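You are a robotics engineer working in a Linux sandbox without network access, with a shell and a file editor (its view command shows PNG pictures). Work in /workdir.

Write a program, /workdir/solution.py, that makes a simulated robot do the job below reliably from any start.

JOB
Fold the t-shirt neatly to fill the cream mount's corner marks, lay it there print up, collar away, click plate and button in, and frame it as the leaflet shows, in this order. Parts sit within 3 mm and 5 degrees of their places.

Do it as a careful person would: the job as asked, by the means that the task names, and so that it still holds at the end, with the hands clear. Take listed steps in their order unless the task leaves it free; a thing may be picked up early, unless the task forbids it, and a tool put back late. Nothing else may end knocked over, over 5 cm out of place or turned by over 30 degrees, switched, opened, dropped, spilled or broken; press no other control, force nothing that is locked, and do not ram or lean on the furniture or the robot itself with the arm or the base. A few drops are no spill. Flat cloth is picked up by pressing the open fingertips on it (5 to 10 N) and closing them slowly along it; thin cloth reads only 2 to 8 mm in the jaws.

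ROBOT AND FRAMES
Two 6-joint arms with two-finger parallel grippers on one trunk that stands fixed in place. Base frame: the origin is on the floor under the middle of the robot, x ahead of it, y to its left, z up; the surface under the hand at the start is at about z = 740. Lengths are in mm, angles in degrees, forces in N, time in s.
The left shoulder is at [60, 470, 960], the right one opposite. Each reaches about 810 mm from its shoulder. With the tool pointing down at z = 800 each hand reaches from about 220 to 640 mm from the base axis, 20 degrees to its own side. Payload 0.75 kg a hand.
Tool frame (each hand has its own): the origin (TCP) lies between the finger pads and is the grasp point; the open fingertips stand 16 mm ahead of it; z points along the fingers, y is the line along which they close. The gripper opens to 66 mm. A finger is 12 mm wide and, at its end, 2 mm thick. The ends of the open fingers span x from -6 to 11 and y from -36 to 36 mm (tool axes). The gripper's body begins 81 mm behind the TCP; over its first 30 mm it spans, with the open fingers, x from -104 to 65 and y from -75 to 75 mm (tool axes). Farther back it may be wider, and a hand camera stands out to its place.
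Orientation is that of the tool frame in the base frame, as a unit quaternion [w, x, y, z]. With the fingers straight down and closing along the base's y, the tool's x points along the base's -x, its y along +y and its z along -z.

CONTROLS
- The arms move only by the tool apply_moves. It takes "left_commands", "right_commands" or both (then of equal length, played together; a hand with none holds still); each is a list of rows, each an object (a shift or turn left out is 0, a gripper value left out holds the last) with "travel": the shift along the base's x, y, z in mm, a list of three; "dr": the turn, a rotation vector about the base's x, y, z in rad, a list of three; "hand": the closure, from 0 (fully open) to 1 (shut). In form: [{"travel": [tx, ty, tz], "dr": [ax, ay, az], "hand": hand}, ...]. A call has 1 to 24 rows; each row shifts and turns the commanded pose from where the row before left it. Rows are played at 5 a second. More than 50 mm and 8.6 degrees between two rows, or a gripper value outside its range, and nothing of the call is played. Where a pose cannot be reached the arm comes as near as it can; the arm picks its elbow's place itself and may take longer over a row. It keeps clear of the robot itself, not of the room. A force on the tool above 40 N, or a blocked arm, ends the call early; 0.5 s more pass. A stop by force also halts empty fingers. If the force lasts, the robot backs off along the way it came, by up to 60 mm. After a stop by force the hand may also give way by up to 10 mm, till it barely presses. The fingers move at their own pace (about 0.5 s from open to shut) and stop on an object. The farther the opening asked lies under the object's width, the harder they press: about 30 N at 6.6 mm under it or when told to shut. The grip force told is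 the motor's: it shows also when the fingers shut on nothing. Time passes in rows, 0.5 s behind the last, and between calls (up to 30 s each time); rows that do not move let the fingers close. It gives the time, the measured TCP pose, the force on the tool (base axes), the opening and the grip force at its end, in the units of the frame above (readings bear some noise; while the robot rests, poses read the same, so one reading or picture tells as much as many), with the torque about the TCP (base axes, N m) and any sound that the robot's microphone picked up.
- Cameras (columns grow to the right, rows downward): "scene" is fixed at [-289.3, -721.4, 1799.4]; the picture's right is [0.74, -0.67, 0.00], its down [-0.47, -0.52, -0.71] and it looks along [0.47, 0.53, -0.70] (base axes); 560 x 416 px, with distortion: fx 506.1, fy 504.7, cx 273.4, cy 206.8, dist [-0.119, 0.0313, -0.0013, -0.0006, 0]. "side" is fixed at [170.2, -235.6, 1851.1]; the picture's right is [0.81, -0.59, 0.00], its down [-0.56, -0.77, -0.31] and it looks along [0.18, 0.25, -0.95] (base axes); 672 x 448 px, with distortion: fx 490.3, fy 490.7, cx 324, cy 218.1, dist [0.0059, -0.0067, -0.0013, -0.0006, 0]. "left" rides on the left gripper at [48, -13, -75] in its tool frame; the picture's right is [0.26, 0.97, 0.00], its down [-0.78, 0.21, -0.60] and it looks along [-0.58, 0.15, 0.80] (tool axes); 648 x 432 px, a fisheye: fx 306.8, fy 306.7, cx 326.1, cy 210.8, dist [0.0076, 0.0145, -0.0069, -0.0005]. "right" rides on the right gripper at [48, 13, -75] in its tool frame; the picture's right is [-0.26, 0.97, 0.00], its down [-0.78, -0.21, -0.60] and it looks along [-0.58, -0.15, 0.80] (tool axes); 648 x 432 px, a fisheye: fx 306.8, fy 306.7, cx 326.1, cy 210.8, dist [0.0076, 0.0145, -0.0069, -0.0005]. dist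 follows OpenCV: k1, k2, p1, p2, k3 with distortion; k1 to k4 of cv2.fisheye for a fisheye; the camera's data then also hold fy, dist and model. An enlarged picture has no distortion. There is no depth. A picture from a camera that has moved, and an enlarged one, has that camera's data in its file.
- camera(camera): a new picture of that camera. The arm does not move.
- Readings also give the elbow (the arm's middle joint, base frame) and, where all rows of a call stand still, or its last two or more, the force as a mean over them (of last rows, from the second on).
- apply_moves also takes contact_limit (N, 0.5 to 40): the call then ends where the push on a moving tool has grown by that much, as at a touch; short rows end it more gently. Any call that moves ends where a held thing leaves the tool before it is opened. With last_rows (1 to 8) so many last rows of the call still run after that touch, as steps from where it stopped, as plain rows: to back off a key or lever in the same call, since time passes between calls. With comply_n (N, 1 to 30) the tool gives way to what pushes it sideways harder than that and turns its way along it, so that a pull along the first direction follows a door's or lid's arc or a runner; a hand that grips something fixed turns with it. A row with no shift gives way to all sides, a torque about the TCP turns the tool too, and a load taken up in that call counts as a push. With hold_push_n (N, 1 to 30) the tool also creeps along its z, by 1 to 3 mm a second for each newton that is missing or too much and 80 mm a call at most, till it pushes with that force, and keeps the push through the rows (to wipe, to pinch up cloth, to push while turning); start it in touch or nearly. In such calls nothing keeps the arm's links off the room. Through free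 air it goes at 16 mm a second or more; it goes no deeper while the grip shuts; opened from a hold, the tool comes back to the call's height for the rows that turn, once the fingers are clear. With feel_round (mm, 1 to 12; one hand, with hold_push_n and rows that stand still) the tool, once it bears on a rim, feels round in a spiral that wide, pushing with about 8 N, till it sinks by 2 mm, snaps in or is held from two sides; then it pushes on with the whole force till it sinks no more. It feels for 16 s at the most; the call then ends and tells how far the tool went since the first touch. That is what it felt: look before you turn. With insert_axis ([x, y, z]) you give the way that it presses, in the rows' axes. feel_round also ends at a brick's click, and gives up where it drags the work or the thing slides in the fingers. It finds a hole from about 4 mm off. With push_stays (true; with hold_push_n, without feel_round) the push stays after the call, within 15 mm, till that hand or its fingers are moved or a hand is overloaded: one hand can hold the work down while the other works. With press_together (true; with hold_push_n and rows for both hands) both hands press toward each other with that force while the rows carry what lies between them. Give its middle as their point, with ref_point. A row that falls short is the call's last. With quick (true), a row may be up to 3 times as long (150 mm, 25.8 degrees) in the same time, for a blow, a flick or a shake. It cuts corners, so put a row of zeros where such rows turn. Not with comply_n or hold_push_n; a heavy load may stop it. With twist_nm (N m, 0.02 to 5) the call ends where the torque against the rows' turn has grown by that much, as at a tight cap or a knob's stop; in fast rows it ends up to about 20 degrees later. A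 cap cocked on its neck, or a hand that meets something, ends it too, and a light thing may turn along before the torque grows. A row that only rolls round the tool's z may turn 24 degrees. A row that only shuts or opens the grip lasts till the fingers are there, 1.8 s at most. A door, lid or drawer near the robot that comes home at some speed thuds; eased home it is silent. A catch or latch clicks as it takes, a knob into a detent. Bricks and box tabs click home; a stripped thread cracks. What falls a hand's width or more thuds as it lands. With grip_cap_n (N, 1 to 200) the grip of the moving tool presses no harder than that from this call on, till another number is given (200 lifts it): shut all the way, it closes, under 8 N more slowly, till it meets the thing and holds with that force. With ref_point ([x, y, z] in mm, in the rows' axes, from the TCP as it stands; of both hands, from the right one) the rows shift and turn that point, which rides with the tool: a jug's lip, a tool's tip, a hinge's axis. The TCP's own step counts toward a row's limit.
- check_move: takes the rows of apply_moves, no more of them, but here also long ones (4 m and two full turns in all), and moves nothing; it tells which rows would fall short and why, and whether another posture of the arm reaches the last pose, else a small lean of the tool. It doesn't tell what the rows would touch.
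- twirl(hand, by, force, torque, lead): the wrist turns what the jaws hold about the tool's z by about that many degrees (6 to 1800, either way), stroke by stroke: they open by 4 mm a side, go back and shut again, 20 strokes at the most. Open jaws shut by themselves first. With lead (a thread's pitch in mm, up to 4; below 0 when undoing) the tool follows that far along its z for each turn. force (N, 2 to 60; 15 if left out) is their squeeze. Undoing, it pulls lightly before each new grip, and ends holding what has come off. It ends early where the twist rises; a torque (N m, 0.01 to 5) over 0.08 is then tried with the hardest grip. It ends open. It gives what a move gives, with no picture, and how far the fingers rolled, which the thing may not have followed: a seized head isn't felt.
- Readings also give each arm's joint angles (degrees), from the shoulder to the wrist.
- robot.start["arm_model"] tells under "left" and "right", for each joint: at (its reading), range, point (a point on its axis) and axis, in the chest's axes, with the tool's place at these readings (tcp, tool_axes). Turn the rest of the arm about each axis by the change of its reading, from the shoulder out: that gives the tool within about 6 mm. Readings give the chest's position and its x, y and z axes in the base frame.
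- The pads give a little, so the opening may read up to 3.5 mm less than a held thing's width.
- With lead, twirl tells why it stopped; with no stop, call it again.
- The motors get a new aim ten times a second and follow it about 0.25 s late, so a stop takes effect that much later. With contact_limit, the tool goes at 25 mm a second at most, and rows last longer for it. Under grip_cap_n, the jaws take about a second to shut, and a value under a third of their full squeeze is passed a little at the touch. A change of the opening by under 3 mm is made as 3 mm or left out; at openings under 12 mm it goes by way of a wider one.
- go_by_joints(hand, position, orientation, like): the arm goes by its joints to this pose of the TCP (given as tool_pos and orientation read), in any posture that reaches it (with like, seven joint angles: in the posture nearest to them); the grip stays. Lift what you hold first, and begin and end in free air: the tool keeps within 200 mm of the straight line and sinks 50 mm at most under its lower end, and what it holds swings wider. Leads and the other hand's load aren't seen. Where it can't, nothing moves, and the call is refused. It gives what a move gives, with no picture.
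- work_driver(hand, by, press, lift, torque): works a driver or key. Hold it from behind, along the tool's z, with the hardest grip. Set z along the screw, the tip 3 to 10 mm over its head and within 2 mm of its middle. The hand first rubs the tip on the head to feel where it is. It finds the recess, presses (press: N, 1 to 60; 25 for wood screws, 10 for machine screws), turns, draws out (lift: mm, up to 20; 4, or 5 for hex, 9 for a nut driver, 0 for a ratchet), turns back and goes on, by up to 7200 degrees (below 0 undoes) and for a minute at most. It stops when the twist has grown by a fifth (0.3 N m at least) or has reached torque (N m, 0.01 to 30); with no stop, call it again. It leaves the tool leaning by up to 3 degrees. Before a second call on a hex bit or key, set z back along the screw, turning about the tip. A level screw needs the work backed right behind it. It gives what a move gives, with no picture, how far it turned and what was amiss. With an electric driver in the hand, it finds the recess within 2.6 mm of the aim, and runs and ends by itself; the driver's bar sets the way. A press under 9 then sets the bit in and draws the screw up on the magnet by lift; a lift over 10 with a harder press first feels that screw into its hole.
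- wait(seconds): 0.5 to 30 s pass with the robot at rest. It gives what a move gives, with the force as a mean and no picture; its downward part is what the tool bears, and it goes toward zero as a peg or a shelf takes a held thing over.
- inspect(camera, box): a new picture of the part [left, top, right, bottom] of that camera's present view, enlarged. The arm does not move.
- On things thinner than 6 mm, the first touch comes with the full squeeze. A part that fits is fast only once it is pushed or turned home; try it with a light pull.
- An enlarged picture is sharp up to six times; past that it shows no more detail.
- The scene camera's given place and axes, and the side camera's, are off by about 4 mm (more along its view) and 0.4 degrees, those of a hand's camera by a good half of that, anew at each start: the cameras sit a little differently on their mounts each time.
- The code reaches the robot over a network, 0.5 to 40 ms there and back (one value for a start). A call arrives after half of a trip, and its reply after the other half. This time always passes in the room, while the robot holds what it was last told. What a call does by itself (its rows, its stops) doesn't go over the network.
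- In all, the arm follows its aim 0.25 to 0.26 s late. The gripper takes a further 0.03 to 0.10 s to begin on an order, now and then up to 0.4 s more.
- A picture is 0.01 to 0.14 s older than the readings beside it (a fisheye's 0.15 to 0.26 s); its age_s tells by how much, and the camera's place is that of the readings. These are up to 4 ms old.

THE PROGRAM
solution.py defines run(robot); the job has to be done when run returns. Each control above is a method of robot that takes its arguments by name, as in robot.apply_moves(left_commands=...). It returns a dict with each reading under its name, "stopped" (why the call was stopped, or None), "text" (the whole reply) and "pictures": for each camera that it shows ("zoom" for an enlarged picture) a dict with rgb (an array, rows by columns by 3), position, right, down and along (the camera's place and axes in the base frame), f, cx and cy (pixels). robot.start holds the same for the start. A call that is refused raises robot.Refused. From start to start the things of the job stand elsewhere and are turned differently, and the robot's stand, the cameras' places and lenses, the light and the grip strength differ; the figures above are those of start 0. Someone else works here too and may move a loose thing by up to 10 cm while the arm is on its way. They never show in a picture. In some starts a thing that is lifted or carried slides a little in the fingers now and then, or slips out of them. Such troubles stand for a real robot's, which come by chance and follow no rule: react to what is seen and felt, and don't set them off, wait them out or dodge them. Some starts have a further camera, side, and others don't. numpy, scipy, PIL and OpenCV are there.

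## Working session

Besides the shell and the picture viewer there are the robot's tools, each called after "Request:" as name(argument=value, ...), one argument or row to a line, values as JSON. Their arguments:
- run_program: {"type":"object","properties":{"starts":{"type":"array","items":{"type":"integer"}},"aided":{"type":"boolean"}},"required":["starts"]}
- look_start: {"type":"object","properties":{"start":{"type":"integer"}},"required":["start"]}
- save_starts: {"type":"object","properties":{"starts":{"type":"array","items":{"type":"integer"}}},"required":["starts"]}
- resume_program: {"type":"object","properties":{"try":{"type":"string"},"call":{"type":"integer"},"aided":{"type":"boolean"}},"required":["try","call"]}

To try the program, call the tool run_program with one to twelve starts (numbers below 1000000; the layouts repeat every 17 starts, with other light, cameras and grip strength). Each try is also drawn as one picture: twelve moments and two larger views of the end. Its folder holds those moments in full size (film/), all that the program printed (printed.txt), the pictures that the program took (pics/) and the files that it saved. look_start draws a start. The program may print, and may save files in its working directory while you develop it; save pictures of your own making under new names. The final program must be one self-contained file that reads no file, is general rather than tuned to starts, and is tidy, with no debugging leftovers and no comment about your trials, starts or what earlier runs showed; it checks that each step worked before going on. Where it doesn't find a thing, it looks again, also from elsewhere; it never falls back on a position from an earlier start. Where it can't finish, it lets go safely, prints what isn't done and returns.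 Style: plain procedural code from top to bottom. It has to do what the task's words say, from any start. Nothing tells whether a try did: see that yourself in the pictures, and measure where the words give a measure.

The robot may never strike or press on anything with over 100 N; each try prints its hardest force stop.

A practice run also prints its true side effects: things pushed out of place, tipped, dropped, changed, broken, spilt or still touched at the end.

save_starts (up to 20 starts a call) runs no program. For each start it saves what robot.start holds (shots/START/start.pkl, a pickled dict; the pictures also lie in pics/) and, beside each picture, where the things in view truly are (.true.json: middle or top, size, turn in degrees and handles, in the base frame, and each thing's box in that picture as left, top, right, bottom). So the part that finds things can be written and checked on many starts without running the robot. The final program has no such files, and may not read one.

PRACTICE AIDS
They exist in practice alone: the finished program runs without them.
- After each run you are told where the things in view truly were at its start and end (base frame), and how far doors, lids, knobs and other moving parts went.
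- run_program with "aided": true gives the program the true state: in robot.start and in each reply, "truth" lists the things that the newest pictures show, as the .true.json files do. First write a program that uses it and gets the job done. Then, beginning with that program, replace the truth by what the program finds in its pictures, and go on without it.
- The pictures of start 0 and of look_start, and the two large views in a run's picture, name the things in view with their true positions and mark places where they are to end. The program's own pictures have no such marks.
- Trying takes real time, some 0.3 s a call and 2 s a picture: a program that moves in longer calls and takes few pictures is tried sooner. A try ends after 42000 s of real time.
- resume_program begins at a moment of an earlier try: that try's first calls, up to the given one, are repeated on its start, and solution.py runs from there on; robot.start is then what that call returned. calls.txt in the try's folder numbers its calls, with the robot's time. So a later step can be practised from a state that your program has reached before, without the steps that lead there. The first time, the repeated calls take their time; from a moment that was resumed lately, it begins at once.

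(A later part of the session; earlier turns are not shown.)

```bash
cd /workdir; cat dev/p_4parts.py dev/p_5frame.py
```

```text
# ---------------------------------------------------------------- plate and button

HOLES = {'plate': [(-119, 20), (-119, -20)], 'button': [(119, 0)]}
PARKING = {'plate': [(-40, -255), (-10, -340)], 'button': [(40, -180), (30, -290)]}
WIDTH = {'plate': 20.0, 'button': 24.0}
SPOT = {'plate': spot_label, 'button': spot_button}
CARRY = PART_TOP + 30
PAD_MIDDLE = 3.5
YAWS = sorted(range(-150, 151, 15), key=abs)


def hold_of(hand, thing):
    """A thing's pose as it rides with the hand."""
    tip, R = pose(hand)
    return SimpleNamespace(top=(thing.top - tip) @ R, R=R.T @ thing.R)


def bring(hold, top, R):
    """Fingertips and attitude that give the held thing this pose."""
    Q = R @ hold.R.T
    return top - Q @ hold.top, Q


def carried(hand, hold):
    tip, R = pose(hand)
    return SimpleNamespace(top=tip + R @ hold.top, R=R @ hold.R)


def handiest(tip, attitudes):
    """The first of some attitudes in which the right hand reaches a point, or the nearest that it can do."""
    return within_reach('right', tip, max(attitudes, key=lambda R: min(spare_reach('right', tip, R), 14)))


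def leaning(yaw, lean):
    return attitude(yaw, lean * heading(yaw))


def seat(name):
    """Where the part's top is when it sits in its holes."""
    return on_mount(*np.mean(HOLES[name], 0), BOARD + PART_HEIGHT)


def at_seat(name, part):
    off = part.top - seat(name)
    return norm(off[:2]) < 8 and -7 < off[2] < {'plate': 4.5, 'button': 2.5}[name] and tilt_of(part) < 14


def parking(name):
    """Where the part's top is when it stands on the table to the right of the mount, clear of the other one."""
    others = [place for other, place in S.seen.items() if other != name]
    return max((on_mount(x, y, PART_TOP) for x, y in PARKING[name]), key=lambda p: min([75] + [norm(p - each) for each in others]))


def look_for(spot):
    """Outline of a part on or round the mount, or None. After the fixed cameras the right hand's looks too."""
    centres = [on_mount(-20, y, PART_TOP) for y in (-180, 200, 500)]
    for camera in fixed_cameras():
        for centre in centres:
            line = spot(view(camera, centre, 220), centre, 220)
            if line is not None:
                return line
    for centre in centres[:2]:
        outward = bearing('right', centre)
        go('right', way(level(centre - 50 * heading(outward), 980), attitude(outward), 66), way())
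        line = spot(picture('right'), centre, 220)
        if line is not None:
            return line
    stand_back('right')
    return None


def close_look(spot, near):
    """An enlarged picture of a part by the right hand's camera and the part's outline in it, or None."""
    c = picture('right')
    line = spot(c, near, 130, 0.6)
    if line is None:
        return None
    near = box_round(line).middle
    c = enlarged('right', c, near, 42)
    line = spot(c, near, 42, 0.25)
    return None if line is None else (c, line)


def sight_part(name, near):
    """Pose of a part that lies under the right hand, or None. Close over the mount, only the button's far rim shows well."""
    seen = close_look(SPOT[name], near)
    if seen is None or name == 'plate':
        return seen and sight_plate(*seen)
    c, line = seen
    far = [heading(angle) for angle in angle_of(seat(name) - c['position']) + np.arange(-90, 91, 6)]
    part = fit_button(c, tangent_planes(c, line, far), seat(name) - PART_HEIGHT / 2 * UP, np.eye(3), vec(20, 20, 12))
    return part if at_seat(name, part) and part.cost < 2 else sight_button(c, line)


def sight_held(name, hold):
    """The part's pose in the right hand, measured anew if it shows. The pads square the plate and hide the button's sides."""
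    if name == 'plate':
        across = vec(0, np.sign(hold.R[1, 1]), 0)
        lengthwise = unit(hold.R[:, 0] * (1, 0, 1))
        hold = SimpleNamespace(top=hold.top, R=np.c_[lengthwise, across, np.cross(lengthwise, across)])
    guess = carried('right', hold)
    seen = close_look(SPOT[name], guess.top)
    if seen is None:
        return hold
    c, line = seen
    if name == 'plate':
        part = fit_solid([(c['position'], line[::3])], off_box(LABEL), 0, guess.top, guess.R, np.repeat([5, 0.1], 3), 0.2)
    else:
        ends = [pose('right')[1] @ heading(angle) for angle in np.r_[-40:41:5, 140:221:5]]
        part = fit_button(c, tangent_planes(c, line, ends), middle_of(guess), guess.R, vec(9, 9, 1.5))
    say('held', name, hold.top, hold_of('right', part).top, np.degrees(rotvec(hold_of('right', part).R @ hold.R.T)), true_part(name, part))
    return hold_of('right', part) if norm(part.top - guess.top) < 15 else hold


def sight_from_side(hold):
    """How the button has turned between the right hand's fingers, seen by the left hand's camera too. None if it is lost."""
    place = level(parking('button'), CARRY - 6)
    toward = bearing('left', place)
    stand = shoulder('left') + 540 * heading(toward)
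    if not carry_part('button', place, attitude(toward)):
        return None
    go('left', way(level(stand, 710 + 0.45 * norm((place - stand)[:2])), leaning(toward, 12), 66), way())
    middle, R = middle_of(carried('right', hold)), pose('right')[1]
    views = []
    for hand, span, spreads in (('left', 65, vec(6, 6, 6)), ('right', 40, vec(9, 9, 3))):
        c = picture(hand)
        axes = square_to(c['position'], middle)
        c = enlarged(hand, c, middle, 32, axes)
        m = chart(c, middle, 30, 0.2, axes)
        lines = outlines(m, opened(closed(blue(m.rgb), 5), 15))
        ahead = unit(np.cross(R[:, 1], axes[:, 2]))
        ways = [turn(np.radians(angle) * axes[:, 2]) @ ahead * sign for angle in range(-span, span + 1, 5) for sign in (1, -1)]
        views += [(c, tangent_planes(c, line, ways), spreads) for line in lines[:1]]
    stand_back('left')
    if len(views) < 2:
        return hold
    fits = [[fit_button(c, normals, middle, R @ attitude() @ turn([0, angle, 0]), spreads) for c, normals, spreads in views]
            for angle in np.radians(np.arange(-180, 180, 1.5))]
    side, above = min(fits, key=lambda each: each[0].cost + each[1].cost / 2)
    say('side', round(turned_by(hold)), round(turned_by(hold_of('right', above))), 'cost %.1f %.1f' % (side.cost, above.cost), side.top - above.top, hold_of('right', above).top, round(tilt_of(above)), true_part('button', above))
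    return hold_of('right', above)


def turned_by(hold):
    """How far the hand has to lean forward to hold the button upright."""
    return angle_of(-hold.R[::-2, 2])


def grip_on(name, part):
    """Fingertips and attitude for a grip across the part, deeper on one that has tipped and leaning the way it has to come back."""
    outward, yaw, tilt = bearing('right', part.top), angle_of(np.cross(part.R[:, 1], UP)), tilt_of(part)
    tip = middle_of(part) - (7.5 if 20 < tilt < 140 else 3.5) * UP
    if name == 'plate':
        R = handiest(tip, [attitude(nearest(yaw, outward), -np.clip(tilt - 8, 0, 30) * unit(level(part.R[:, 2], 0)))])
    else:
        lean = max(11 - 0.8 * tilt, -36 if norm(part.top - parking(name)) < 50 else -15)
        turns = [(outward + each, 1) for each in YAWS] if tilt < 20 or tilt > 140 else [(yaw, 1), (yaw + 180, -1)]
        R = handiest(tip, [leaning(each, sign * share * lean) for share in (1, 0.6, 0.3) for each, sign in turns
                           if abs(nearest(each, outward, 360) - outward) < 160])
    return tip - PAD_MIDDLE * R[:, 0], R


def holds_part(name):
    return abs(gap('right') - WIDTH[name] + 1) < 3.5


def hover(tip, R):
    go('right', way(level(aim_of('right'), max(aim_of('right')[2], 820))), way(tip - 70 * R[:, 2], R, 46), way())


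def hover_over(name, line):
    """Brings the right hand over a part's outline, following the part if it moves. Gives its pose, or None.

    A tipped button may roll: it is waited for, or if it creeps on steadily, met on its way.
    """
    top, yaw = long_way(line)
    part, steps = SimpleNamespace(top=top, R=about_up(yaw)), []
    for _ in range(12):
        tip, R = grip_on(name, part)
        hover(tip, R)
        before, part = part, sight_part(name, part.top)
        if part is None:
            return None
        S.seen[name] = part.top
        steps.append(level(part.top - before.top, 0))
        say('part', name, part.top - S.mount, round(tilt_of(part)), round(angle_of(np.cross(part.R[:, 1], UP))), true_part(name, part))
        if np.degrees(norm(rotvec(grip_on(name, part)[1] @ R.T))) > 35:
            continue
        if norm(steps[-1]) < (1.6 if name == 'button' and 20 < tilt_of(part) < 140 else 20):
            break
        if len(steps) > 2 and norm(steps[-1]) < 7 and norm(steps[-1] - steps[-2]) < 1.6:
            return SimpleNamespace(top=part.top + 2.5 * steps[-1], R=part.R)
    return part


def tip_plate_over(middle, over, R):
    """One finger pushes the plate from its side over onto its pegs."""
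    beside = middle + 12 * over - PAD_MIDDLE * R[:, 0] + 22 * (over @ R[:, 1]) * R[2, 1] * UP
    go('right', way(beside + 15 * UP, opening=50))
    settle('right')
    go('right', way(beside - 10 * UP, speed=60), way(), way(beside + 22 * over, speed=25))


def turn_plate_over(plate):
    """Takes the plate that lies on its back to its parking place, and there turns it end over end till it tips onto its pegs."""
    place = level(parking('plate'), TABLE + 2)
    yaw = bearing('right', place) + 70
    if take_part('plate', plate) and carry_part('plate', place + 15 * UP, attitude(yaw)):
        settle('right')
        go('right', way(place, speed=30), way())
        far_end = level(tip_of('right') - (PAD_MIDDLE + 32) * heading(yaw), TABLE + 5)
        grip, R = 57 * heading(yaw) - 2 * UP, leaning(yaw, -37)
        go('right', way(opening=40, rows=3), way(place + 25 * UP), way(far_end + grip + 22 * UP, R))
        settle('right')
        go('right', way(far_end + grip, speed=45), way(), way(opening=0), way(rows=4))
        if holds_part('plate'):
            go('right', *[way(far_end + 10 * UP + Q @ R.T @ grip, Q) for Q in (leaning(yaw, lean) for lean in np.linspace(-37, 72, 8))])
            settle('right', degrees=1.5)
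            go('right', way(aim_of('right') - 12 * UP, speed=30), way())
            say('turned', tip_of('right') - aim_of('right'), round(tilt_of(SimpleNamespace(R=-pose('right')[1]))), gap('right'))
    leave_part('plate')


def right_plate(middle):
    """If the plate lies on its side or back under the right hand, turns it onto its pegs."""
    for again in (False, True):
        seen = close_look(spot_flank, level(middle, ground_under(middle)[0] + WIDTH['plate']))
        if seen is None:
            return
        middle, yaw = long_way(seen[1])
        R = within_reach('right', middle, attitude(nearest(yaw, bearing('right', middle))))
        if not again:
            hover(middle, R)
    plate = sight_pegs_up(seen[0], middle, yaw)
    if plate:
        turn_plate_over(plate)
    else:
        tip_plate_over(middle, peg_side(seen[0], middle, yaw), R)


def rake_in(line):
    """Draws a part that lies too far out for a good grip toward the right shoulder, by its farthest end."""
    outward = heading(bearing('right', line.mean(0)))
    end = level(0.8 * line[np.argmax(line @ outward)] + 0.2 * line.mean(0), TABLE + 6)
    R = within_reach('right', end + 14 * outward, attitude(angle_of(outward)))
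    hover(end + 20 * UP, R)
    go('right', way(end + 14 * outward + 25 * UP, opening=10), way(end + 14 * outward, speed=50), way(end - 60 * outward, speed=50))


def find_part(name):
    """Brings the right hand over a part that is fit to be taken. Gives its pose, or None if it is not to be seen."""
    for _ in range(8):
        line = look_for(SPOT[name])
        if line is None and name == 'plate':
            line = look_for(spot_flank)
        if line is None:
            break
        if norm((line.mean(0) - shoulder('right'))[:2]) > 672:
            say('RAKE')
            rake_in(line)
        else:
            part = hover_over(name, line)
            if part:
                return part
            if name == 'plate':
                right_plate(line.mean(0))
        stand_back('right')
    return None


def take_part(name, part):
    """Picks a part up with the right hand. Gives its pose in the hand, or None."""
    tip, R = grip_on(name, part)
    go('right', way(tip - 48 * R[:, 2], R, WIDTH[name] + 13))
    home_in('right', tip - 19 * R[:, 2], R, 1.0)
    go('right', way(aim_of('right') + 19 * R[:, 2], speed=45), way())
    say('down', (tip_of('right') - tip) @ R, tip_of('right')[2].round(1), np.degrees(R[:2, 2]))
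    go('right', way(opening=0), way(rows=4))
    hold = hold_of('right', part)
    if holds_part(name):
        go('right', way(aim_of('right') + 12 * UP, speed=40), way(level(aim_of('right'), CARRY), speed=100), way())
    if holds_part(name):
        return sight_from_side(hold) if name == 'button' else sight_held(name, hold)
    say('MISSED', gap('right'))
    go('right', way(opening=45), way(aim_of('right') + 60 * UP))
    return None


def standing(name, hold, place, yaw):
    """Fingertips and attitude that stand the held part at a place, or turn it as far upright as the hand can lean."""
    if name == 'plate':
        R = within_reach('right', place, about_up(yaw) @ hold.R.T)
    else:
        R = handiest(place, [leaning(bearing('right', place) + each, np.clip(turned_by(hold), -36, 40)) for each in YAWS])
    axis = R @ hold.R[:, 2]
    below = max(WIDTH[name] / 2 * norm(axis[:2]) + PART_HEIGHT / 2 * abs(axis[2]), (PART_HEIGHT / 2 + PEG) * axis[2])
    return place + (below - PART_HEIGHT - PEG) * UP - R @ middle_of(hold), R


def carry_part(name, tip, R):
    """Carries the held part over to a pose, round the shirt or above it. False if it is lost on the way."""
    height = max(CARRY, tip[2]) + 14 * (aim_of('right')[1] > S.mount[1] + 150)
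    return go('right', way(level(aim_of('right'), height)), way(level(tip, height), R), way(tip), way()) and holds_part(name)


def leave_part(name):
    go('right', way(opening=WIDTH[name] + 2), way(opening=WIDTH[name] + 11, rows=2), way(),
       way(aim_of('right') + 14 * UP, speed=60), way(aim_of('right') + 48 * UP, speed=120), way(opening=40))


def put_down(name, hold):
    """Stands the held part on the table, to the right of the mount."""
    place = parking(name)
    tip, R = standing(name, hold, place, bearing('right', place) + 180 * (hold.R[0, 0] > 0))
    if carry_part(name, tip + 15 * UP, R):
        home_in('right', tip + 4 * UP, R, 2)
        go('right', way(aim_of('right') - 6 * UP, speed=15), way(rows=2))
        say('stood', (tip_of('right') - tip), np.degrees(R[:2, 2]))
    leave_part(name)


def park_part(name):
    """Sees to it that a part stands upright, out of the shirt's way. False if it is not to be seen."""
    for _ in range(9):
        part = find_part(name)
        x, y, _ = part.top - S.mount if part else (0, 0, 0)
        clear = part and (tilt_of(part) < 15 or name == 'plate') and (y < -170 or y < -108 and x < -90)
        hold = part and not clear and take_part(name, part)
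        if hold:
            put_down(name, hold)
        elif holds_part(name):
            leave_part(name)
        stand_back('right')
        if clear or not part:
            return bool(part)
    raise Stuck('the %s could not be put aside' % name)


def peck(tip, R):
    """Presses the held part lightly down at a place. Gives the height that the fingertips come to."""
    home_in('right', tip + 3.5 * UP, R)
    at = tip_of('right')
    go('right', way(aim_of('right') - 3.5 * UP, speed=18), way(aim_of('right') - 9 * UP, push=2, rows=3), way(push=2))
    say('try', (at - S.goal)[:2], tip_of('right') - S.goal, S.clicks)
    return tip_of('right')[2]


def well_held(name, hold):
    """Whether the part's pegs point along the fingers and stand out far enough for setting it in."""
    return abs(hold.R[1, 2]) < 0.14 and -14 < turned_by(hold) < 32 and hold.top[2] > -12.5


def set_in(name, hold):
    """Feels the held part's pegs into their holes and leaves it there. False if they did not go in."""
    place = seat(name) + PEG * UP
    for _ in range(2):
        tip, R = standing(name, hold, place, -90)
        hole = max((on_mount(*each) for each in HOLES[name]), key=lambda each: each @ R[:, 0])
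        if not carry_part(name, tip + level(hole - place - 41 * R[:, 0], 24 if S.shirt_laid else 10), R):
            return False
        hold, seen = sight_held(name, hold), find_hole(picture('right'), hole)
        say('hole', None if seen is None else (seen - hole)[:2], np.degrees(R[:2, 2]))
        tip, R = standing(name, hold, place if seen is None else place + seen - hole, -90)
        S.goal = tip.copy()
        go('right', way(tip + 20 * UP, R))
        heights = [peck(tip + vec(0, 7, 0), R)]
        for radius, count in ((0, 1), (1.4, 6), (2.7, 12)):
            for angle in np.arange(count) * 360 / count:
                board = np.median(heights[-3:])
                heights.append(peck(level(tip, board + 0.5) + radius * heading(angle), R))
                if not holds_part(name):
                    return False
                if heights[-1] < board - 2.9:
                    go('right', way(tip_of('right')))
                    leave_part(name)
                    return True
    return False


def sits_in(name):
    """Where the part's top is, if the right hand's camera shows it upright in its holes; else None."""
    place = seat(name)
    part = sight_part(name, place)
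    say('placed', name, part and (part.top - place, round(tilt_of(part), 1), round(angle_of(part.R[:, 0]), 1), round(getattr(part, 'cost', 0), 1), true_part(name, part)))
    return level(part.top, place[2]) if part and at_seat(name, part) else None


def press_home(top, clicks):
    """Presses on a part with the shut fingertips, harder each time, till it has clicked."""
    R = S.aim['right'][1]
    tip = top - PAD_MIDDLE * level(R[:, 0], 0)
    for push in (17, 23, 29):
        go('right', way(tip + 16 * UP, opening=0))
        home_in('right', tip + 6 * UP, R, 1.5)
        go('right', way(aim_of('right') - 6 * UP, speed=30), way(push=push, rows=5), way(push=push, rows=3), way(rows=2))
        say('pressed', push, tip_of('right') - tip, S.clicks - clicks)
        if S.clicks > clicks:
            break
    go('right', way(tip + 20 * UP, speed=100), way(tip + 45 * UP, opening=40), way())


def click_in(name):
    for _ in range(10):
        clicks, part = S.clicks, find_part(name)
        hold = part and take_part(name, part)
        top = sits_in(name) if hold and well_held(name, hold) and set_in(name, hold) else None
        if top is not None:
            press_home(top, clicks)
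            if S.clicks > clicks and sits_in(name) is not None:
                return stand_back('right')
        elif hold and holds_part(name):
            put_down(name, hold)
        stand_back('right')
    raise Stuck('the %s did not click in' % name)


# ---------------------------------------------------------------- the frame

def frame_grip(hand, frame):
    """Where and how to grip a long wall, so that the hand faces ahead once that wall is on its own side."""
    sides = [sign * frame.R[:, 1] for sign in (1, -1)]
    out = min(sides, key=lambda side: abs(norm((frame.top + FRAME[1] * side - shoulder(hand))[:2]) - 400) - 300 * SIDE[hand] * side[1])
    return frame.top + (FRAME[1] - FRAME_WALL / 2) * out - 22 * UP, attitude(angle_of(out) - 90 * SIDE[hand]), out


def holds_frame(hand):
    return abs(gap(hand) - FRAME_WALL) < 4


def take_frame(hand, frame):
    """Grips the frame by a long wall. Gives its pose in the hand, its second axis toward that wall; or None."""
    tip, R, out = frame_grip(hand, frame)
    go(hand, way(level(aim_of(hand), max(aim_of(hand)[2], 870))), way(tip + 70 * UP, R, 44),
       way(tip + 35 * UP, opening=30 if norm((tip - S.mount)[:2]) < 160 else 44))
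    settle(hand, within=2.5, degrees=1.5)
    if norm(frame_grip(hand, locate_frame(frame) or frame)[0] - tip) > 8:
        return None
    if not (go(hand, way(tip, speed=60), way(), way(opening=0, rows=3), way()) and holds_frame(hand)):
        return None
    frame = locate_frame(frame) or frame
    say('frame', hand, frame.top, round(angle_of(frame.R[:, 0]), 1), round(tilt_of(frame), 1))
    if frame.R[:, 1] @ out < 0:
        frame.R = frame.R @ about_up(180)
    return hold_of(hand, frame)


def square_for(hand):
    """The frame's axes with its long walls along x and the held one on the hand's own side."""
    return about_up(90 - 90 * SIDE[hand])


def carry_frame(hand, hold, middle, lift):
    """Carries the held frame to above a place and turns it square. False if that went wrong."""
    now = carried(hand, hold)
    first = angle_of(now.R[:, 0])
    last = nearest(angle_of(square_for(hand)[:, 0]), first, 360)
    ways = [way(*bring(hold, level(now.top, FRAME_TOP + lift), about_up(first)), speed=120)]
    for s in np.linspace(0, 1, 3 + int(abs(last - first) / 12))[1:]:
        top = level(now.top + s * (2 - s) * (middle - now.top), FRAME_TOP + lift)
        ways.append(way(*bring(hold, top, about_up(first + s * s * (last - first))), speed=150))
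    return go(hand, *ways, way()) and holds_frame(hand)


def leave_frame(hand):
    go(hand, way(), way(opening=max(S.opening[hand], 26), rows=2), way(), way(aim_of(hand) + 30 * UP, speed=80))
    stand_back(hand)


def shift_frame(frame, middle):
    """Moves the frame to another place on the table with the left hand."""
    hold = take_frame('left', frame)
    if hold:
        carry_frame('left', hold, middle, 22)
        now = carried('left', hold)
        if holds_frame('left'):
            tip, R = bring(hold, level(now.top, FRAME_TOP), about_up(angle_of(now.R[:, 0])))
            go('left', way(tip + 10 * UP, R, speed=150), way(tip - 2 * UP, speed=50))
    leave_frame('left')


def frame_beyond(y):
    """Sees to it that the frame lies to the left of a line, as far as the table has room."""
    for _ in range(5):
        frame = find_frame()
        if frame.top[1] - abs(frame.R[1, :2]) @ FRAME > min(y, S.mount[1] + 595):
            return
        shift_frame(frame, vec(S.mount[0] - 30, min(y + 155, S.mount[1] + 715), 0))
    raise Stuck('the frame could not be moved out of the way')


def lower_frame(hold):
    """Lines the held frame up with the mount by sight and lets it down round it, feeling about if it catches."""
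    def at(lift, shift=0 * UP, **options):
        return way(*bring(hold, on_mount(0, 0, FRAME_TOP + lift) + shift, square_for('right')), **options)

    for lift in (50, 30, 16):
        go('right', at(lift, speed=80))
        settle('right', within=1, degrees=0.4)
        if not holds_frame('right'):
            return
        seen = sight_frame(carried('right', hold), two_views(on_mount(0, 0, FRAME_TOP + lift), 215))
        say('air', lift, seen and (seen.top - S.mount, seen.top - carried('right', hold).top, np.degrees(rotvec(seen.R @ square_for('right').T))))
        hold = hold_of('right', seen) if seen else hold
    go('right', at(14, speed=80))
    settle('right', within=0.7, degrees=0.3, rounds=5)
    go('right', at(-2, speed=30), way())
    for radius in (2.5, 5):
        say('down', carried('right', hold).top - S.mount, np.degrees(rotvec(carried('right', hold).R @ square_for('right').T)))
        if carried('right', hold).top[2] < FRAME_TOP + 3.5:
            break
        go('right', *[at(1, radius * heading(angle), rows=2) for angle in range(0, 361, 45)], at(-2, rows=2), way())


def frame_sits(frame):
    say('sits', frame.top - S.mount, round(tilt_of(frame), 1), round(nearest(angle_of(frame.R[:, 0]), 0), 1))
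    return norm((frame.top - S.mount)[:2]) < 4.5 and frame.top[2] < FRAME_TOP + 3.2 and abs(nearest(angle_of(frame.R[:, 0]), 0)) < 3


def set_frame():
    """Sets the frame round the mount; the left hand brings it within the right one's reach first."""
    relay, near = vec(min(S.mount[0] - 10, 490), max(S.mount[1] + 235, 0), 0), None
    for _ in range(9):
        frame = find_frame(near)
        if frame_sits(frame):
            return
        near = None
        if norm((frame_grip('right', frame)[0] - shoulder('right'))[:2]) > 600:
            shift_frame(frame, relay)
            continue
        hold = take_frame('right', frame)
        if hold and carry_frame('right', hold, S.mount, 68):
            lower_frame(hold)
            near = SimpleNamespace(top=on_mount(0, 0, FRAME_TOP), R=np.eye(3))
        leave_frame('right')
    raise Stuck('the frame does not sit round the mount')
```

```bash
cd /workdir; cat dev/p_6shirt.py dev/p_7fold.py dev/p_8run.py
```

```text
# ---------------------------------------------------------------- seeing the shirt

def cloth(m):
    """Mask of the shirt on a chart; in sunlight parts of its yellow are bleached."""
    off = m.points - S.mount
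    beside_mount = (abs(off[..., :2]) > MOUNT + 20).any(-1) & (off[..., 0] < 180)
    bleached = (m.rgb[..., 0] >= 250) & (m.rgb[..., 1] >= 235) & (beside_mount | (m.rgb[..., 1] >= 245) & (m.rgb[..., 2] < 190))
    mask = opened(closed(yellow(m.rgb) | bleached, 3), 7 / m.step)
    patches = cv2.connectedComponents(mask.astype(np.uint8))[1]
    return mask & (np.bincount(patches.ravel(), opened(yellow(m.rgb), 3).ravel()) * m.step ** 2 > 700)[patches]


def find_shirt(centre, half=240, step=1.0):
    """The shirt's outline and area. Where an arm hides it from the overhead camera, the other camera fills in."""
    for _ in range(2):
        mask, hidden = False, True
        for name in fixed_cameras():
            m = chart(view(name, centre, np.max(half)), centre, half, step)
            mask = mask | hidden & cloth(m)
            hidden = opened(~mask & ~green(m.rgb) & (m.rgb.max(-1) < 125), 25 / step)
            if not (hidden & (cv2.dilate(mask.astype(np.uint8), disc(12 / step)) > 0)).any() and mask.any():
                break
        lines = [line for line in outlines(m, closed(mask, 5 / step)) if area(line) > 8000]
        if lines:
            return SimpleNamespace(line=lines[0], area=area(lines[0]))
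        stand_back(*HANDS)
        half = np.max(half) + 150
    raise Stuck('the shirt was not found')


def along(polygon, step=3.0):
    """Points along a closed, level polygon."""
    polygon = np.c_[polygon, np.zeros(len(polygon))]
    return np.vstack([np.linspace(a, b, int(norm(b - a) / step) + 1, endpoint=False) for a, b in zip(polygon, np.roll(polygon, -1, 0))])


def fit_shape(line, model, guesses):
    """Origin and axes at which a model's points fit an outline best, and how far they lie off it."""
    tree, fits = cKDTree(line), []
    for origin, R in guesses:
        for _ in range(30):
            misses, index = tree.query(origin + model @ R.T)
            weights = 1 / (1 + (misses / 8) ** 2)
            a, b = np.average(model, 0, weights), np.average(line[index], 0, weights)
            H = (line[index] - b).T @ ((model - a) * weights[:, None])
            R = about_up(angle_of((H[0, 0] + H[1, 1], H[1, 0] - H[0, 1])))
            origin = b - R @ a
        fits.append(SimpleNamespace(origin=origin, R=R, misses=misses))
    return min(fits, key=lambda fit: np.minimum(fit.misses, 25).mean())


def centred(line, model, yaws):
    return [(line.mean(0) - about_up(yaw) @ model.mean(0), about_up(yaw)) for yaw in yaws]


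def farthest(line, near, direction, within=30):
    """The outline's tip in a direction, among its points near a place."""
    distance = np.linalg.norm((line - near)[:, :2], axis=1)
    points = line[distance < max(within, distance.min() + 5)]
    reach = points @ unit(direction)
    return points[reach > reach.max() - 1.5].mean(0)


HEAP = along(vec([0, 2], [-24, -36], [-22, -59], [55, -148], [96, -156], [127, -151], [171, -107], [180, -60], [171, 1],
                 [134, -1], [62, -13], [36, -24]))
FOLD = 69.0
FLAT = along(mirrored(vec([0, 126], [198, 130], [200, 156], [260, 156], [290, 140], [345, 42], [332, 18])))


def find_heap():
    """The heap's pose, the hem corner that sticks out of it and its sleeve tip."""
    S.watched = find_shirt(on_mount(-20, 300, TABLE + 5), (200, 320), 2.0).line.mean(0)
    stand_back(*HANDS)
    line = find_shirt(S.watched, 170).line
    heap = fit_shape(line, HEAP, centred(line, HEAP, range(0, 360, 20)))
    heap.line, heap.yaw = line, angle_of(heap.R[:, 0])
    heap.corner = level(farthest(line, heap.origin, heap.R @ heading(130)))
    heap.sleeve = level(farthest(line, on_shirt(heap, 180, 0), heap.R @ heading(50), 45))
    say('heap', heap.origin, round(heap.yaw, 1), (heap.corner - heap.origin) @ heap.R, (heap.sleeve - heap.origin) @ heap.R, np.percentile(heap.misses, [50, 90]))
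    return heap


def has_moved(heap):
    """Whether cloth shows well outside the outline that the heap had."""
    m = chart(view(fixed_cameras()[0], heap.line.mean(0), 220), heap.line.mean(0), 220, 2.0)
    before = heap.line[:, :2].astype(np.float32)
    line = np.vstack([heap.line] + [each for each in outlines(m, cloth(m)) if area(each) > 3000])
    outside = [cv2.pointPolygonTest(before, (float(x), float(y)), True) < -10 for x, y, _ in line[::3]]
    say('moved', sum(outside))
    return sum(outside) > 8


def on_shirt(shirt, s, d, z=TABLE):
    return level(shirt.origin + shirt.R @ vec(s, d, 0), z)


def side_edge(shirt, s, side):
    """How far from the middle line the shirt's edge lies on one side, this far from the hem."""
    local = (shirt.line - shirt.origin) @ shirt.R
    off = abs(local[:, 0] - s)
    return (side * local[off < off.min() + 6, 1]).max()


def fold_zone():
    return vec(S.edge + 170, S.lane, TABLE + 5)


def fit_laid(shirt, model, guesses):
    """Fits a model to the outline of the laid-out shirt, and runs its middle line through the collar.

    The line keeps a little to the left, since the right side, folded last, makes the thicker edge.
    """
    vars(shirt).update(vars(fit_shape(shirt.line, model, guesses)))
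    collar = np.mean([farthest(shirt.line, on_shirt(shirt, 345, 40 * side), shirt.R[:, 0], 28) for side in (1, -1)], 0)
    shirt.R = about_up(angle_of(collar + 4 * shirt.R[:, 1] - shirt.origin))


def find_laid():
    """The shirt as it lies spread out, face down."""
    shirt = find_shirt(fold_zone())
    fit_laid(shirt, FLAT, centred(shirt.line, FLAT, (-20, 0, 20)))
    say('flat', shirt.origin, round(angle_of(shirt.R[:, 0]), 1), round(shirt.area), np.percentile(shirt.misses, [50, 90, 100]), edges(shirt))
    return shirt


def follow(shirt, folded):
    """Measures the shirt anew after the sides of these hands have been folded in."""
    right, left = (FOLD if h in folded else np.inf for h in HANDS[::-1])
    shirt.line = find_shirt(fold_zone()).line
    fit_laid(shirt, np.clip(FLAT, (-np.inf, -right, 0), (np.inf, left, 0)), [(shirt.origin, shirt.R)])
    say('edges', shirt.origin, round(angle_of(shirt.R[:, 0]), 1), edges(shirt))


def widest(shirt, side, first, last):
    """Where on a stretch of one side the edge stands out farthest: how far from the hem and from the middle line."""
    local = (shirt.line - shirt.origin) @ shirt.R
    s, d = local[(local[:, 0] > first) & (local[:, 0] < last), :2].T * vec([1], [side])
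    return s[d > d.max() - 4].mean(), d.max()


def hem_corner(shirt, side):
    """How far from the hem and from the middle line the hem's corner on one side lies."""
    s, d, _ = (farthest(shirt.line, on_shirt(shirt, 0, side * 126), shirt.R @ vec(-1, side, 0), 45) - shirt.origin) @ shirt.R
    return s, side * d


def find_packet(centre, toward):
    shirt = find_shirt(centre, 170)
    packet = box_round(shirt.line, toward)
    say('packet', packet.middle - centre, 'yaw %.1f size %.0f %.0f fill %.2f' % (packet.yaw, packet.length, packet.width, shirt.area / packet.length / packet.width))
    return packet


def shows_print():
    """Whether the white and blue of the print show between the mount's corner marks."""
    charts = (chart(view(name, S.mount, 130), on_mount(0, 0, BOARD + 25), MARKS - 10) for name in fixed_cameras())
    return any((hues(m.rgb)[1] < 0.03).sum() > 120 for m in charts)


# ---------------------------------------------------------------- handling cloth

TRAIL, BEND = 100.0, 70.0


def level_grip(hand, point, yaw):
    """An attitude near this yaw that reaches a point with both fingertips level."""
    outward = bearing(hand, point)
    for share in np.linspace(0, 1, 7):
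        turned = yaw + share * (nearest(outward, yaw) - yaw)
        for lean in range(0, 46 if share == 1 else 21, 2):
            R = attitude(turned, lean * heading(nearest(turned, outward)))
            if spare_reach(hand, point, R) > 12:
                return R
    return R


def holds_cloth(*hands, least=0.8):
    return all(least < gap(h) < 20 for h in hands)


def touching(point, R, opening):
    """Where the fingertips' middle is when their lowest corner rests on a point."""
    rise = max(3 * R[2, 0], -8.7 * R[2, 0]) + opening / 2 * abs(R[2, 1])
    return point + rise * UP - level(R[:, 0], 0) * (3 - 12 * np.clip(R[2, 0], -0.33, 0.33))


def pinch(spots, opening, thickness=3, push=7, drift=0):
    """Pinches up cloth. spots gives by hand a point on the surface under it, an attitude and the way into the cloth.

    With a drift that way, the outer finger does most of the closing.
    """
    for attempt in range(3):
        def tips(width, rise, **options):
            return {h: way(touching(point + (4 * attempt + drift * (width == 0)) * inward, R, width) + rise * UP, R, width, **options)
                    for h, (point, R, inward) in spots.items()}

        move([tips(opening, 30 if attempt else 90), tips(opening, thickness + 12)])
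        settle(*spots, within=2.5, degrees=1.5, rounds=2)
        move([tips(opening, thickness / 2, rows=2), tips(opening, thickness / 2, push=push - 1, rows=2),
              tips(0, thickness / 3, push=push, rows=4), tips(0, thickness / 3, push=push - 1, rows=2)])
        say('pinch', [(h, aim_of(h), tip_of(h) - aim_of(h), round(force(h)[2]), gap(h)) for h in spots])
        move([{h: way(tip_of(h) + 16 * UP + (10 - drift / 2) * inward, rows=2) for h, (_, _, inward) in spots.items()}])
        spots = {h: spot for h, spot in spots.items() if not holds_cloth(h, least=min(thickness / 4, 1.8))}
        if not spots:
            return True
        push += 2
    return False


def release(*hands, opening=30, away=None):
    """Opens the fingers and draws them out of the cloth."""
    away = away or {h: 0 * UP for h in hands}
    move([{h: way() for h in hands}, {h: way(opening=opening) for h in hands},
          {h: way(aim_of(h) + away[h] - 30 * S.aim[h][1][:, 2], speed=100) for h in hands}])


def swing(ends, heights, n, speed):
    """Carries what the hands hold over to their end poses in pointed arcs, which do not drag the cloth. False if it slips."""
    legs = [{h: way(S.aim[h][0] + s * (tip - S.aim[h][0]) + (1 - abs(2 * s - 1)) * heights[h] * UP,
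                    turn(s * rotvec(R @ S.aim[h][1].T)) @ S.aim[h][1], speed=speed) for h, (tip, R) in ends.items()}
            for s in (1 - np.cos(np.linspace(0, np.pi, n + 1)[1:])) / 2]
    return move(legs) and holds_cloth(*ends)


def draw_heap(heap):
    """Drags the heap by its sleeve tip, off what lies under it and till the left hand can reach its hem corner."""
    shift = next((shift for shift in np.arange(60, 400, 10)[:, None] * heading(100)
                  if norm((heap.corner + shift - shoulder('left'))[:2]) < 640), 150 * heading(130))
    point = heap.sleeve + heap.R @ vec(-10, -14, 0)
    end = level(point + shift + 40 * unit(shift), TABLE + 14)
    frame_beyond(end[1] + 25)
    hand = min(HANDS, key=lambda h: max(norm((each - shoulder(h))[:2]) for each in (point, end)))
    if pinch({hand: (point, level_grip(hand, point, nearest(heap.yaw + 45, bearing(hand, point))), heading(heap.yaw - 130))}, 26):
        go(hand, way(end, speed=150))
    release(hand)
    stand_back(hand)


def scooping(point, inward):
    """An attitude of the right hand with its outer finger well below the inner one, so that it gets under an edge."""
    leant = [within_reach('right', point, attitude(angle_of(inward) - 90, side * inward)) for side in range(30, -1, -5)]
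    R = next((each for each in leant if spare_reach('right', point, each) > 8 and each[2, 2] < -0.64), leant[-1])
    return next((each for each in (R @ about_up(spin) for spin in range(40)) if each[2, 1] > 0.45), R @ about_up(40))


def take_corner(heap):
    """Takes the hem corner that sticks out of the heap in the left hand. False if the heap has been moved or the pinch fails."""
    corner = heap.corner + heap.R @ vec(10, -9, 0)
    R = level_grip('left', corner, heap.yaw - 65)
    go('left', way(corner + 90 * UP, R, 36))
    return (not has_moved(heap) and pinch({'left': (corner, R, heading(heap.yaw - 50))}, 36)
            and go('left', way(corner + 25 * UP + 15 * heading(heap.yaw + 117), attitude(heap.yaw - 60, 38 * heading(heap.yaw - 62))))
            and holds_cloth('left'))


def scoop_corner(heap):
    """Takes the hem corner on top of the heap in the right hand. A thick grip holds the sleeve under it too, and is given up."""
    inward, depth = heading(heap.yaw + 73), 0
    for _ in range(3):
        start, end = (on_shirt(heap, 70.5, -140, 766 - 4.5 * depth) + (inset + 3 * depth) * inward for inset in (8, 14))
        R = scooping(end, inward)
        go('right', way(start + 70 * UP - 20 * inward, R, 38 + 3 * depth), way(start + 35 * UP))
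        settle('right', within=2, degrees=2, rounds=2)
        go('right', way(start, speed=80), way(end), way(opening=0, rows=3), way(rows=2))
        say('scoop', depth, tip_of('right') - aim_of('right'), gap('right'))
        if gap('right') > 3.25:
            go('right', way(opening=30, rows=2), way(start - 15 * inward + 10 * UP, speed=80))
            depth -= 0.8
        elif go('right', way(end + 50 * UP)) and holds_cloth('right'):
            return
        else:
            depth += 1


def over_lane(hand, x, y, z, lean, speed=240):
    """A waypoint ahead of the table's edge and to the hand's own side of the line that the shirt is laid along."""
    return way(vec(S.edge + x, S.lane + SIDE[hand] * y, z), attitude(0, (lean, -SIDE[hand] * lean)), speed=speed)


def lay_out(span):
    """Lifts the shirt by its hem corners and lays it toward the robot, so that it lies face down, collar away. False if it slips."""
    y = span / 2
    stations = ((147, 90, 950, 20), (177, y, 1130, 20), (292, y, 1100, 20), (302, y, 1070, 20),
                (217, y, 950, 12), (127, y, 840, 4), (27, y, 765, 0), (12, y, 752, 0, 60))
    return move([{h: over_lane(h, *station) for h in HANDS} for station in stations]) and holds_cloth(*HANDS)


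def lay_out_alone(hand):
    """Lays the shirt out by one hem corner: trails it till the other corner hangs just over its place, then lays the hem over sideways."""
    arc = [(45, 240 * np.sin(angle) - 105, 752 + 228 * np.cos(angle), 20 * np.cos(angle), 150) for angle in np.radians(range(0, 91, 15))]
    go(hand, *[over_lane(hand, *station) for station in [(200, 20, 1150, 20), (280, -20, 1110, 20), (200, -60, 1020, 20), *arc]])


def pinch_hem(shirt, hand):
    """Pinches up a corner of the hem, which lies along the table's near edge, and leans out of the other hand's way."""
    side = SIDE[hand]
    corner = farthest(shirt.line, vec(S.edge + 25, S.lane + 115 * side, TABLE), vec(-1, side, 0), 85)
    point = vec(max(corner[0] + 14, S.mount[0] - 219, 255), corner[1] - 11 * side, TABLE)
    pinch({hand: (point, level_grip(hand, point, 0), unit(vec(1, -side, 0)))}, 24)
    go(hand, way(R=attitude(0, (5, -22 * side))))


def take_hem():
    """Takes the heap by its hem corners; by the left one at least."""
    for _ in range(4):
        heap = clear_way()
        if take_corner(heap):
            return scoop_corner(heap)
        release('left')
        stand_back('left')
    raise Stuck('the hem could not be taken')


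def lay_down(span):
    """Lays out the shirt that the hands hold, and lets it go. False if only one hand held it to the end."""
    by_both = holds_cloth(*HANDS) and lay_out(span)
    if by_both:
        release(*HANDS, opening=24)
    else:
        holder, other = sorted(HANDS, key=holds_cloth, reverse=True)
        say('ALONE', holder, gap('left'), gap('right'))
        release(other)
        stand_back(other)
        if holds_cloth(holder):
            lay_out_alone(holder)
        release(holder, opening=24)
    stand_back(*HANDS)
    return by_both


def spread_shirt():
    """Gives the shirt as it lies flat, face down and collar away, with nothing else in its way.

    Till it does, it is taken by its hem again; if it lies tangled, by one corner, so that it hangs free.
    """
    take_hem()
    say('caught', caught())
    S.watched = fold_zone()
    for attempt in range(7):
        by_both, shirt = lay_down(214 if attempt else 244), find_laid()
        rumpled = np.percentile(shirt.misses, 90)
        if by_both and rumpled < 13 + 3 * attempt:
            return shirt
        for h in ['left'] if by_both and rumpled > 45 else HANDS:
            pinch_hem(shirt, h)
    raise Stuck('the shirt could not be spread out')


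def draw_crease(hand, shirt, side):
    """A curled sleeve has slack: carries it farther in by as much as the hand's camera shows the crease too far out."""
    s = (aim_of(hand) - shirt.origin) @ shirt.R[:, 0]
    c = picture(hand)
    m = chart(c, on_shirt(shirt, s - 25, side * 75, TABLE + 6), (25, 30), 1.0, shirt.R)
    excess = 105 - 60 * green(m.rgb).mean() - FOLD
    say('crease', hand, round(excess, 1), keep('crease', c) and '')
    if excess > 2:
        go(hand, way(aim_of(hand) - side * min(2 * excess, 28) * shirt.R[:, 1], speed=60), way())


def fold_in(shirt, side, grips, crease):
    """Folds one side of the shirt in. grips tells by hand how far from the hem and from the middle it is taken."""
    yaw, inward = angle_of(shirt.R[:, 0]), -side * shirt.R[:, 1]
    spots, ends, heights = {}, {}, {}
    for h, (s, d) in grips.items():
        point = on_shirt(shirt, s, side * d)
        R = level_grip(h, point, yaw - side * 15 * (s > 100))
        spots[h], heights[h] = (point, R, inward), 0.85 * (d - crease)
        ends[h] = (on_shirt(shirt, s + 4 * (s > 100), side * (2 * crease - d), TABLE + 18), R)
    pinch(spots, 24)
    holders = [h for h in grips if holds_cloth(h)]
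    if holders and swing({h: ends[h] for h in holders}, heights, 6, 140):
        for h in holders:
            if grips[h][0] > 200:
                draw_crease(h, shirt, side)
    release(*grips, opening=22, away={h: 6 * inward for h in grips})
    stand_back(*grips)


def fold_sides(shirt):
    """Folds each side in, the nearer hand at the sleeve and the other near the hem, as near as the robot's body lets it."""
    for near, far, folded in (('left', 'right', ['left']), ('right', 'left', HANDS)):
        side = SIDE[near]
        sleeve = min(widest(shirt, side, 212, 270)[0], 235)
        s, d = hem_corner(shirt, side)
        hem = max(s + 14, 286 - on_shirt(shirt, 0, side * d)[0])
        fold_in(shirt, side, {h: (s, side_edge(shirt, s, side) - 11) for h, s in ((near, sleeve), (far, hem))}, FOLD + 7.5)
        follow(shirt, folded)


def mend_sides(shirt):
    """Folds in what still sticks out at the sides."""
    for h in 2 * HANDS:
        s, d = widest(shirt, SIDE[h], 8, 310)
        if d > FOLD + 18:
            say('MEND', h, round(s), round(d))
            fold_in(shirt, SIDE[h], {h: (max(s, 18), d - 9)}, min(FOLD + 5, d - 25))
            follow(shirt, HANDS)


def fold_in_half(shirt):
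    """Folds the collar end over onto the hem, a shoulder in each hand. If one slips, the other lays it back."""
    lengths = (shirt.line - shirt.origin) @ shirt.R[:, 0]
    hem, collar = np.percentile(lengths, 3), lengths.max()
    s = collar - 36
    askew = np.diff([side_edge(shirt, each, 1) - side_edge(shirt, each, -1) for each in (s, hem + 25)])[0] / 2
    spots, ends = {}, {}
    for h in HANDS:
        d = SIDE[h] * (side_edge(shirt, s, SIDE[h]) - 9)
        point = on_shirt(shirt, s, d)
        outward = bearing(h, point)
        spots[h] = (point, within_reach(h, point - 15 * UP, attitude(outward, 22 * heading(outward))), -shirt.R @ unit(vec(1, SIDE[h], 0)))
        ends[h] = (on_shirt(shirt, hem + 28, d + askew, TABLE + 22), attitude(-SIDE[h] * 100, (0, -SIDE[h] * 29)))
    say('half', round(hem), round(collar), round(askew))
    if pinch(spots, 26, 8) and not swing(ends, dict.fromkeys(HANDS, 125), 10, 180):
        say('SLIPPED')
        height = 0.4 * norm((aim_of('left') - spots['left'][0])[:2]) - (aim_of('left')[2] - TABLE) / 2
        swing({h: (point + 14 * UP + 8 * shirt.R[:, 0], R) for h, (point, R, _) in spots.items()}, dict.fromkeys(HANDS, max(height, 0)), 10, 180)
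    release(*HANDS, opening=26, away={h: shirt.R @ vec(-6, 4 * SIDE[h], 0) for h in HANDS})
    stand_back(*HANDS)


def fold_shirt():
    shirt = spread_shirt()
    fold_sides(shirt)
    for _ in range(3):
        mend_sides(shirt)
        fold_in_half(shirt)
        packet = find_packet(on_shirt(shirt, 85, 0, TABLE + 9), 0)
        if packet.length < 2 * MARKS[0] + 30:
            return packet
        follow(shirt, HANDS)
    raise Stuck('the shirt could not be folded in half')


def tow_route(axle, goal):
    """Places and headings of a hand that leads the packet, which trails it like a cart, round two bends till it faces the robot."""
    far = goal[0] + BEND
    first = min(axle[1] - goal[1] - BEND, far - axle[0])
    return [(vec(far - radius, y, TABLE + 45) + radius * heading(angle + 90) + TRAIL * heading(angle), angle)
            for radius, y, start in ((first, axle[1] - first, 0), (BEND, goal[1] + BEND, -90)) for angle in np.linspace(start, start - 90, 13)]


def tow_to_mount(packet):
    """Draws the packet by its fold onto the mount, with half a turn. Where it slips, it is taken again."""
    lead = packet.length / 2 - 8
    route = tow_route(packet.middle + vec(lead - TRAIL, 0, 0), on_mount(TRAIL + 8 - lead, -4))
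    for _ in range(4):
        ahead = heading(packet.yaw)
        point = level(packet.middle + (packet.length / 2 - 1) * ahead)
        point[2] = ground_under(point)[0]
        there = (pinch({'right': (point, level_grip('right', point, packet.yaw + 90), -ahead)}, 36, 12, drift=12)
                 and go('right', *[way(place, attitude(angle + 88), speed=140) for place, angle in route],
                        way(on_mount(-lead, 0, BOARD + 15), attitude(-90), speed=60)) and holds_cloth('right'))
        at = tip_of('right')
        release('right', opening=18, away={'right': vec(-4, 0, 0)})
        stand_back('right')
        if there or norm((at - on_mount(-lead, 0))[:2]) < 25:
            return
        say('SLIPPED')
        route = route[np.argmin([norm(place - at) for place, _ in route]):]
        packet = find_packet(level(at - lead * heading(route[0][1]), TABLE + 9), route[0][1])
    raise Stuck('the shirt did not get to the mount')


def nudge(packet, gain):
    """Slides the packet to the middle of the marks and turns it square, under the spread fingertips.

    Its layers give, so the hand goes farther by a gain.
    """
    start = level(packet.middle, BOARD + 11)
    end, R, push = start + gain * level(S.mount - start, 0), level_grip('right', start, 0), 2 + 3 * gain
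    go('right', way(start + 70 * UP, R, 66), way(start + 25 * UP))
    settle('right', within=2)
    go('right', way(start, speed=60), way(push=push, rows=2),
       way(end, about_up(-gain * packet.yaw) @ R, push=push, speed=50, rows=5), way(push=push, rows=2))
    say('nudged', tip_of('right') - aim_of('right'))
    go('right', way(end + 50 * UP, speed=100))
    stand_back('right')


def square_up(within):
    """Sees to it that the packet lies in the corner marks, within so many mm and half as many degrees if it can."""
    gain, before = 1.1, np.inf
    for attempt in range(6):
        packet = find_packet(on_mount(0, 0, BOARD + 9), 0)
        say('laid', laid())
        off = max(norm((packet.middle - S.mount)[:2]), 2 * abs(packet.yaw))
        if off < max(within, 3 * attempt + 1):
            return
        gain, before = gain + 0.6 * (off > 0.7 * before), off
        nudge(packet, gain)
    raise Stuck('the shirt does not lie in the corner marks')


def lay_on_mount(packet):
    S.watched = S.mount
    tow_to_mount(packet)
    S.shirt_laid = True
    square_up(6)
    if not shows_print():
        raise Stuck('the shirt does not lie print up')


def clear_way():
    """Moves frame, plate and button from where the shirt is to be folded. Gives the heap, ready to be taken.

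    A part that does not show may lie under the heap, which is then drawn aside.
    """
    S.edge, S.lane = max(S.mount[0] - 225, 270), np.clip(0, S.mount[1] + 240, S.mount[1] + 420)
    for _ in range(4):
        frame_beyond(S.lane + 175)
        parked, heap = all([park_part(name) for name in HOLES]), find_heap()
        if parked and norm((heap.corner - shoulder('left'))[:2]) < 665:
            return heap
        if heap.sleeve[1] < S.mount[1] + 520:
            draw_heap(heap)
    raise Stuck('the shirt is out of reach' if parked else 'plate or button was not found')


# ---------------------------------------------------------------- the job

def let_go():
    """Sets down whatever the hands still hold and takes them out of the way."""
    for h in HANDS:
        if S.opening[h] == 0 and gap(h) > 0.8:
            go(h, way(level(aim_of(h), TABLE + 10), speed=100), contact_limit=8)
        go(h, way(opening=max(gap(h) + 12, 30), rows=3))
    stand_back(*HANDS)


def run(given):
    begin(given)
    to_do = ['fold the shirt', 'lay it on the mount', 'click the plate in', 'click the button in', 'set the frame']
    try:
        calibrate()
        packet = fold_shirt()
        to_do.pop(0)
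        lay_on_mount(packet)
        to_do.pop(0)
        for name in ('plate', 'button'):
            click_in(name)
            to_do.pop(0)
        square_up(16)
        set_frame()
        print('Done.')
    except (Stuck, robot.Refused) as trouble:
        print('Not done: %s (%s).' % (', '.join(to_do), trouble))
        let_go()
```

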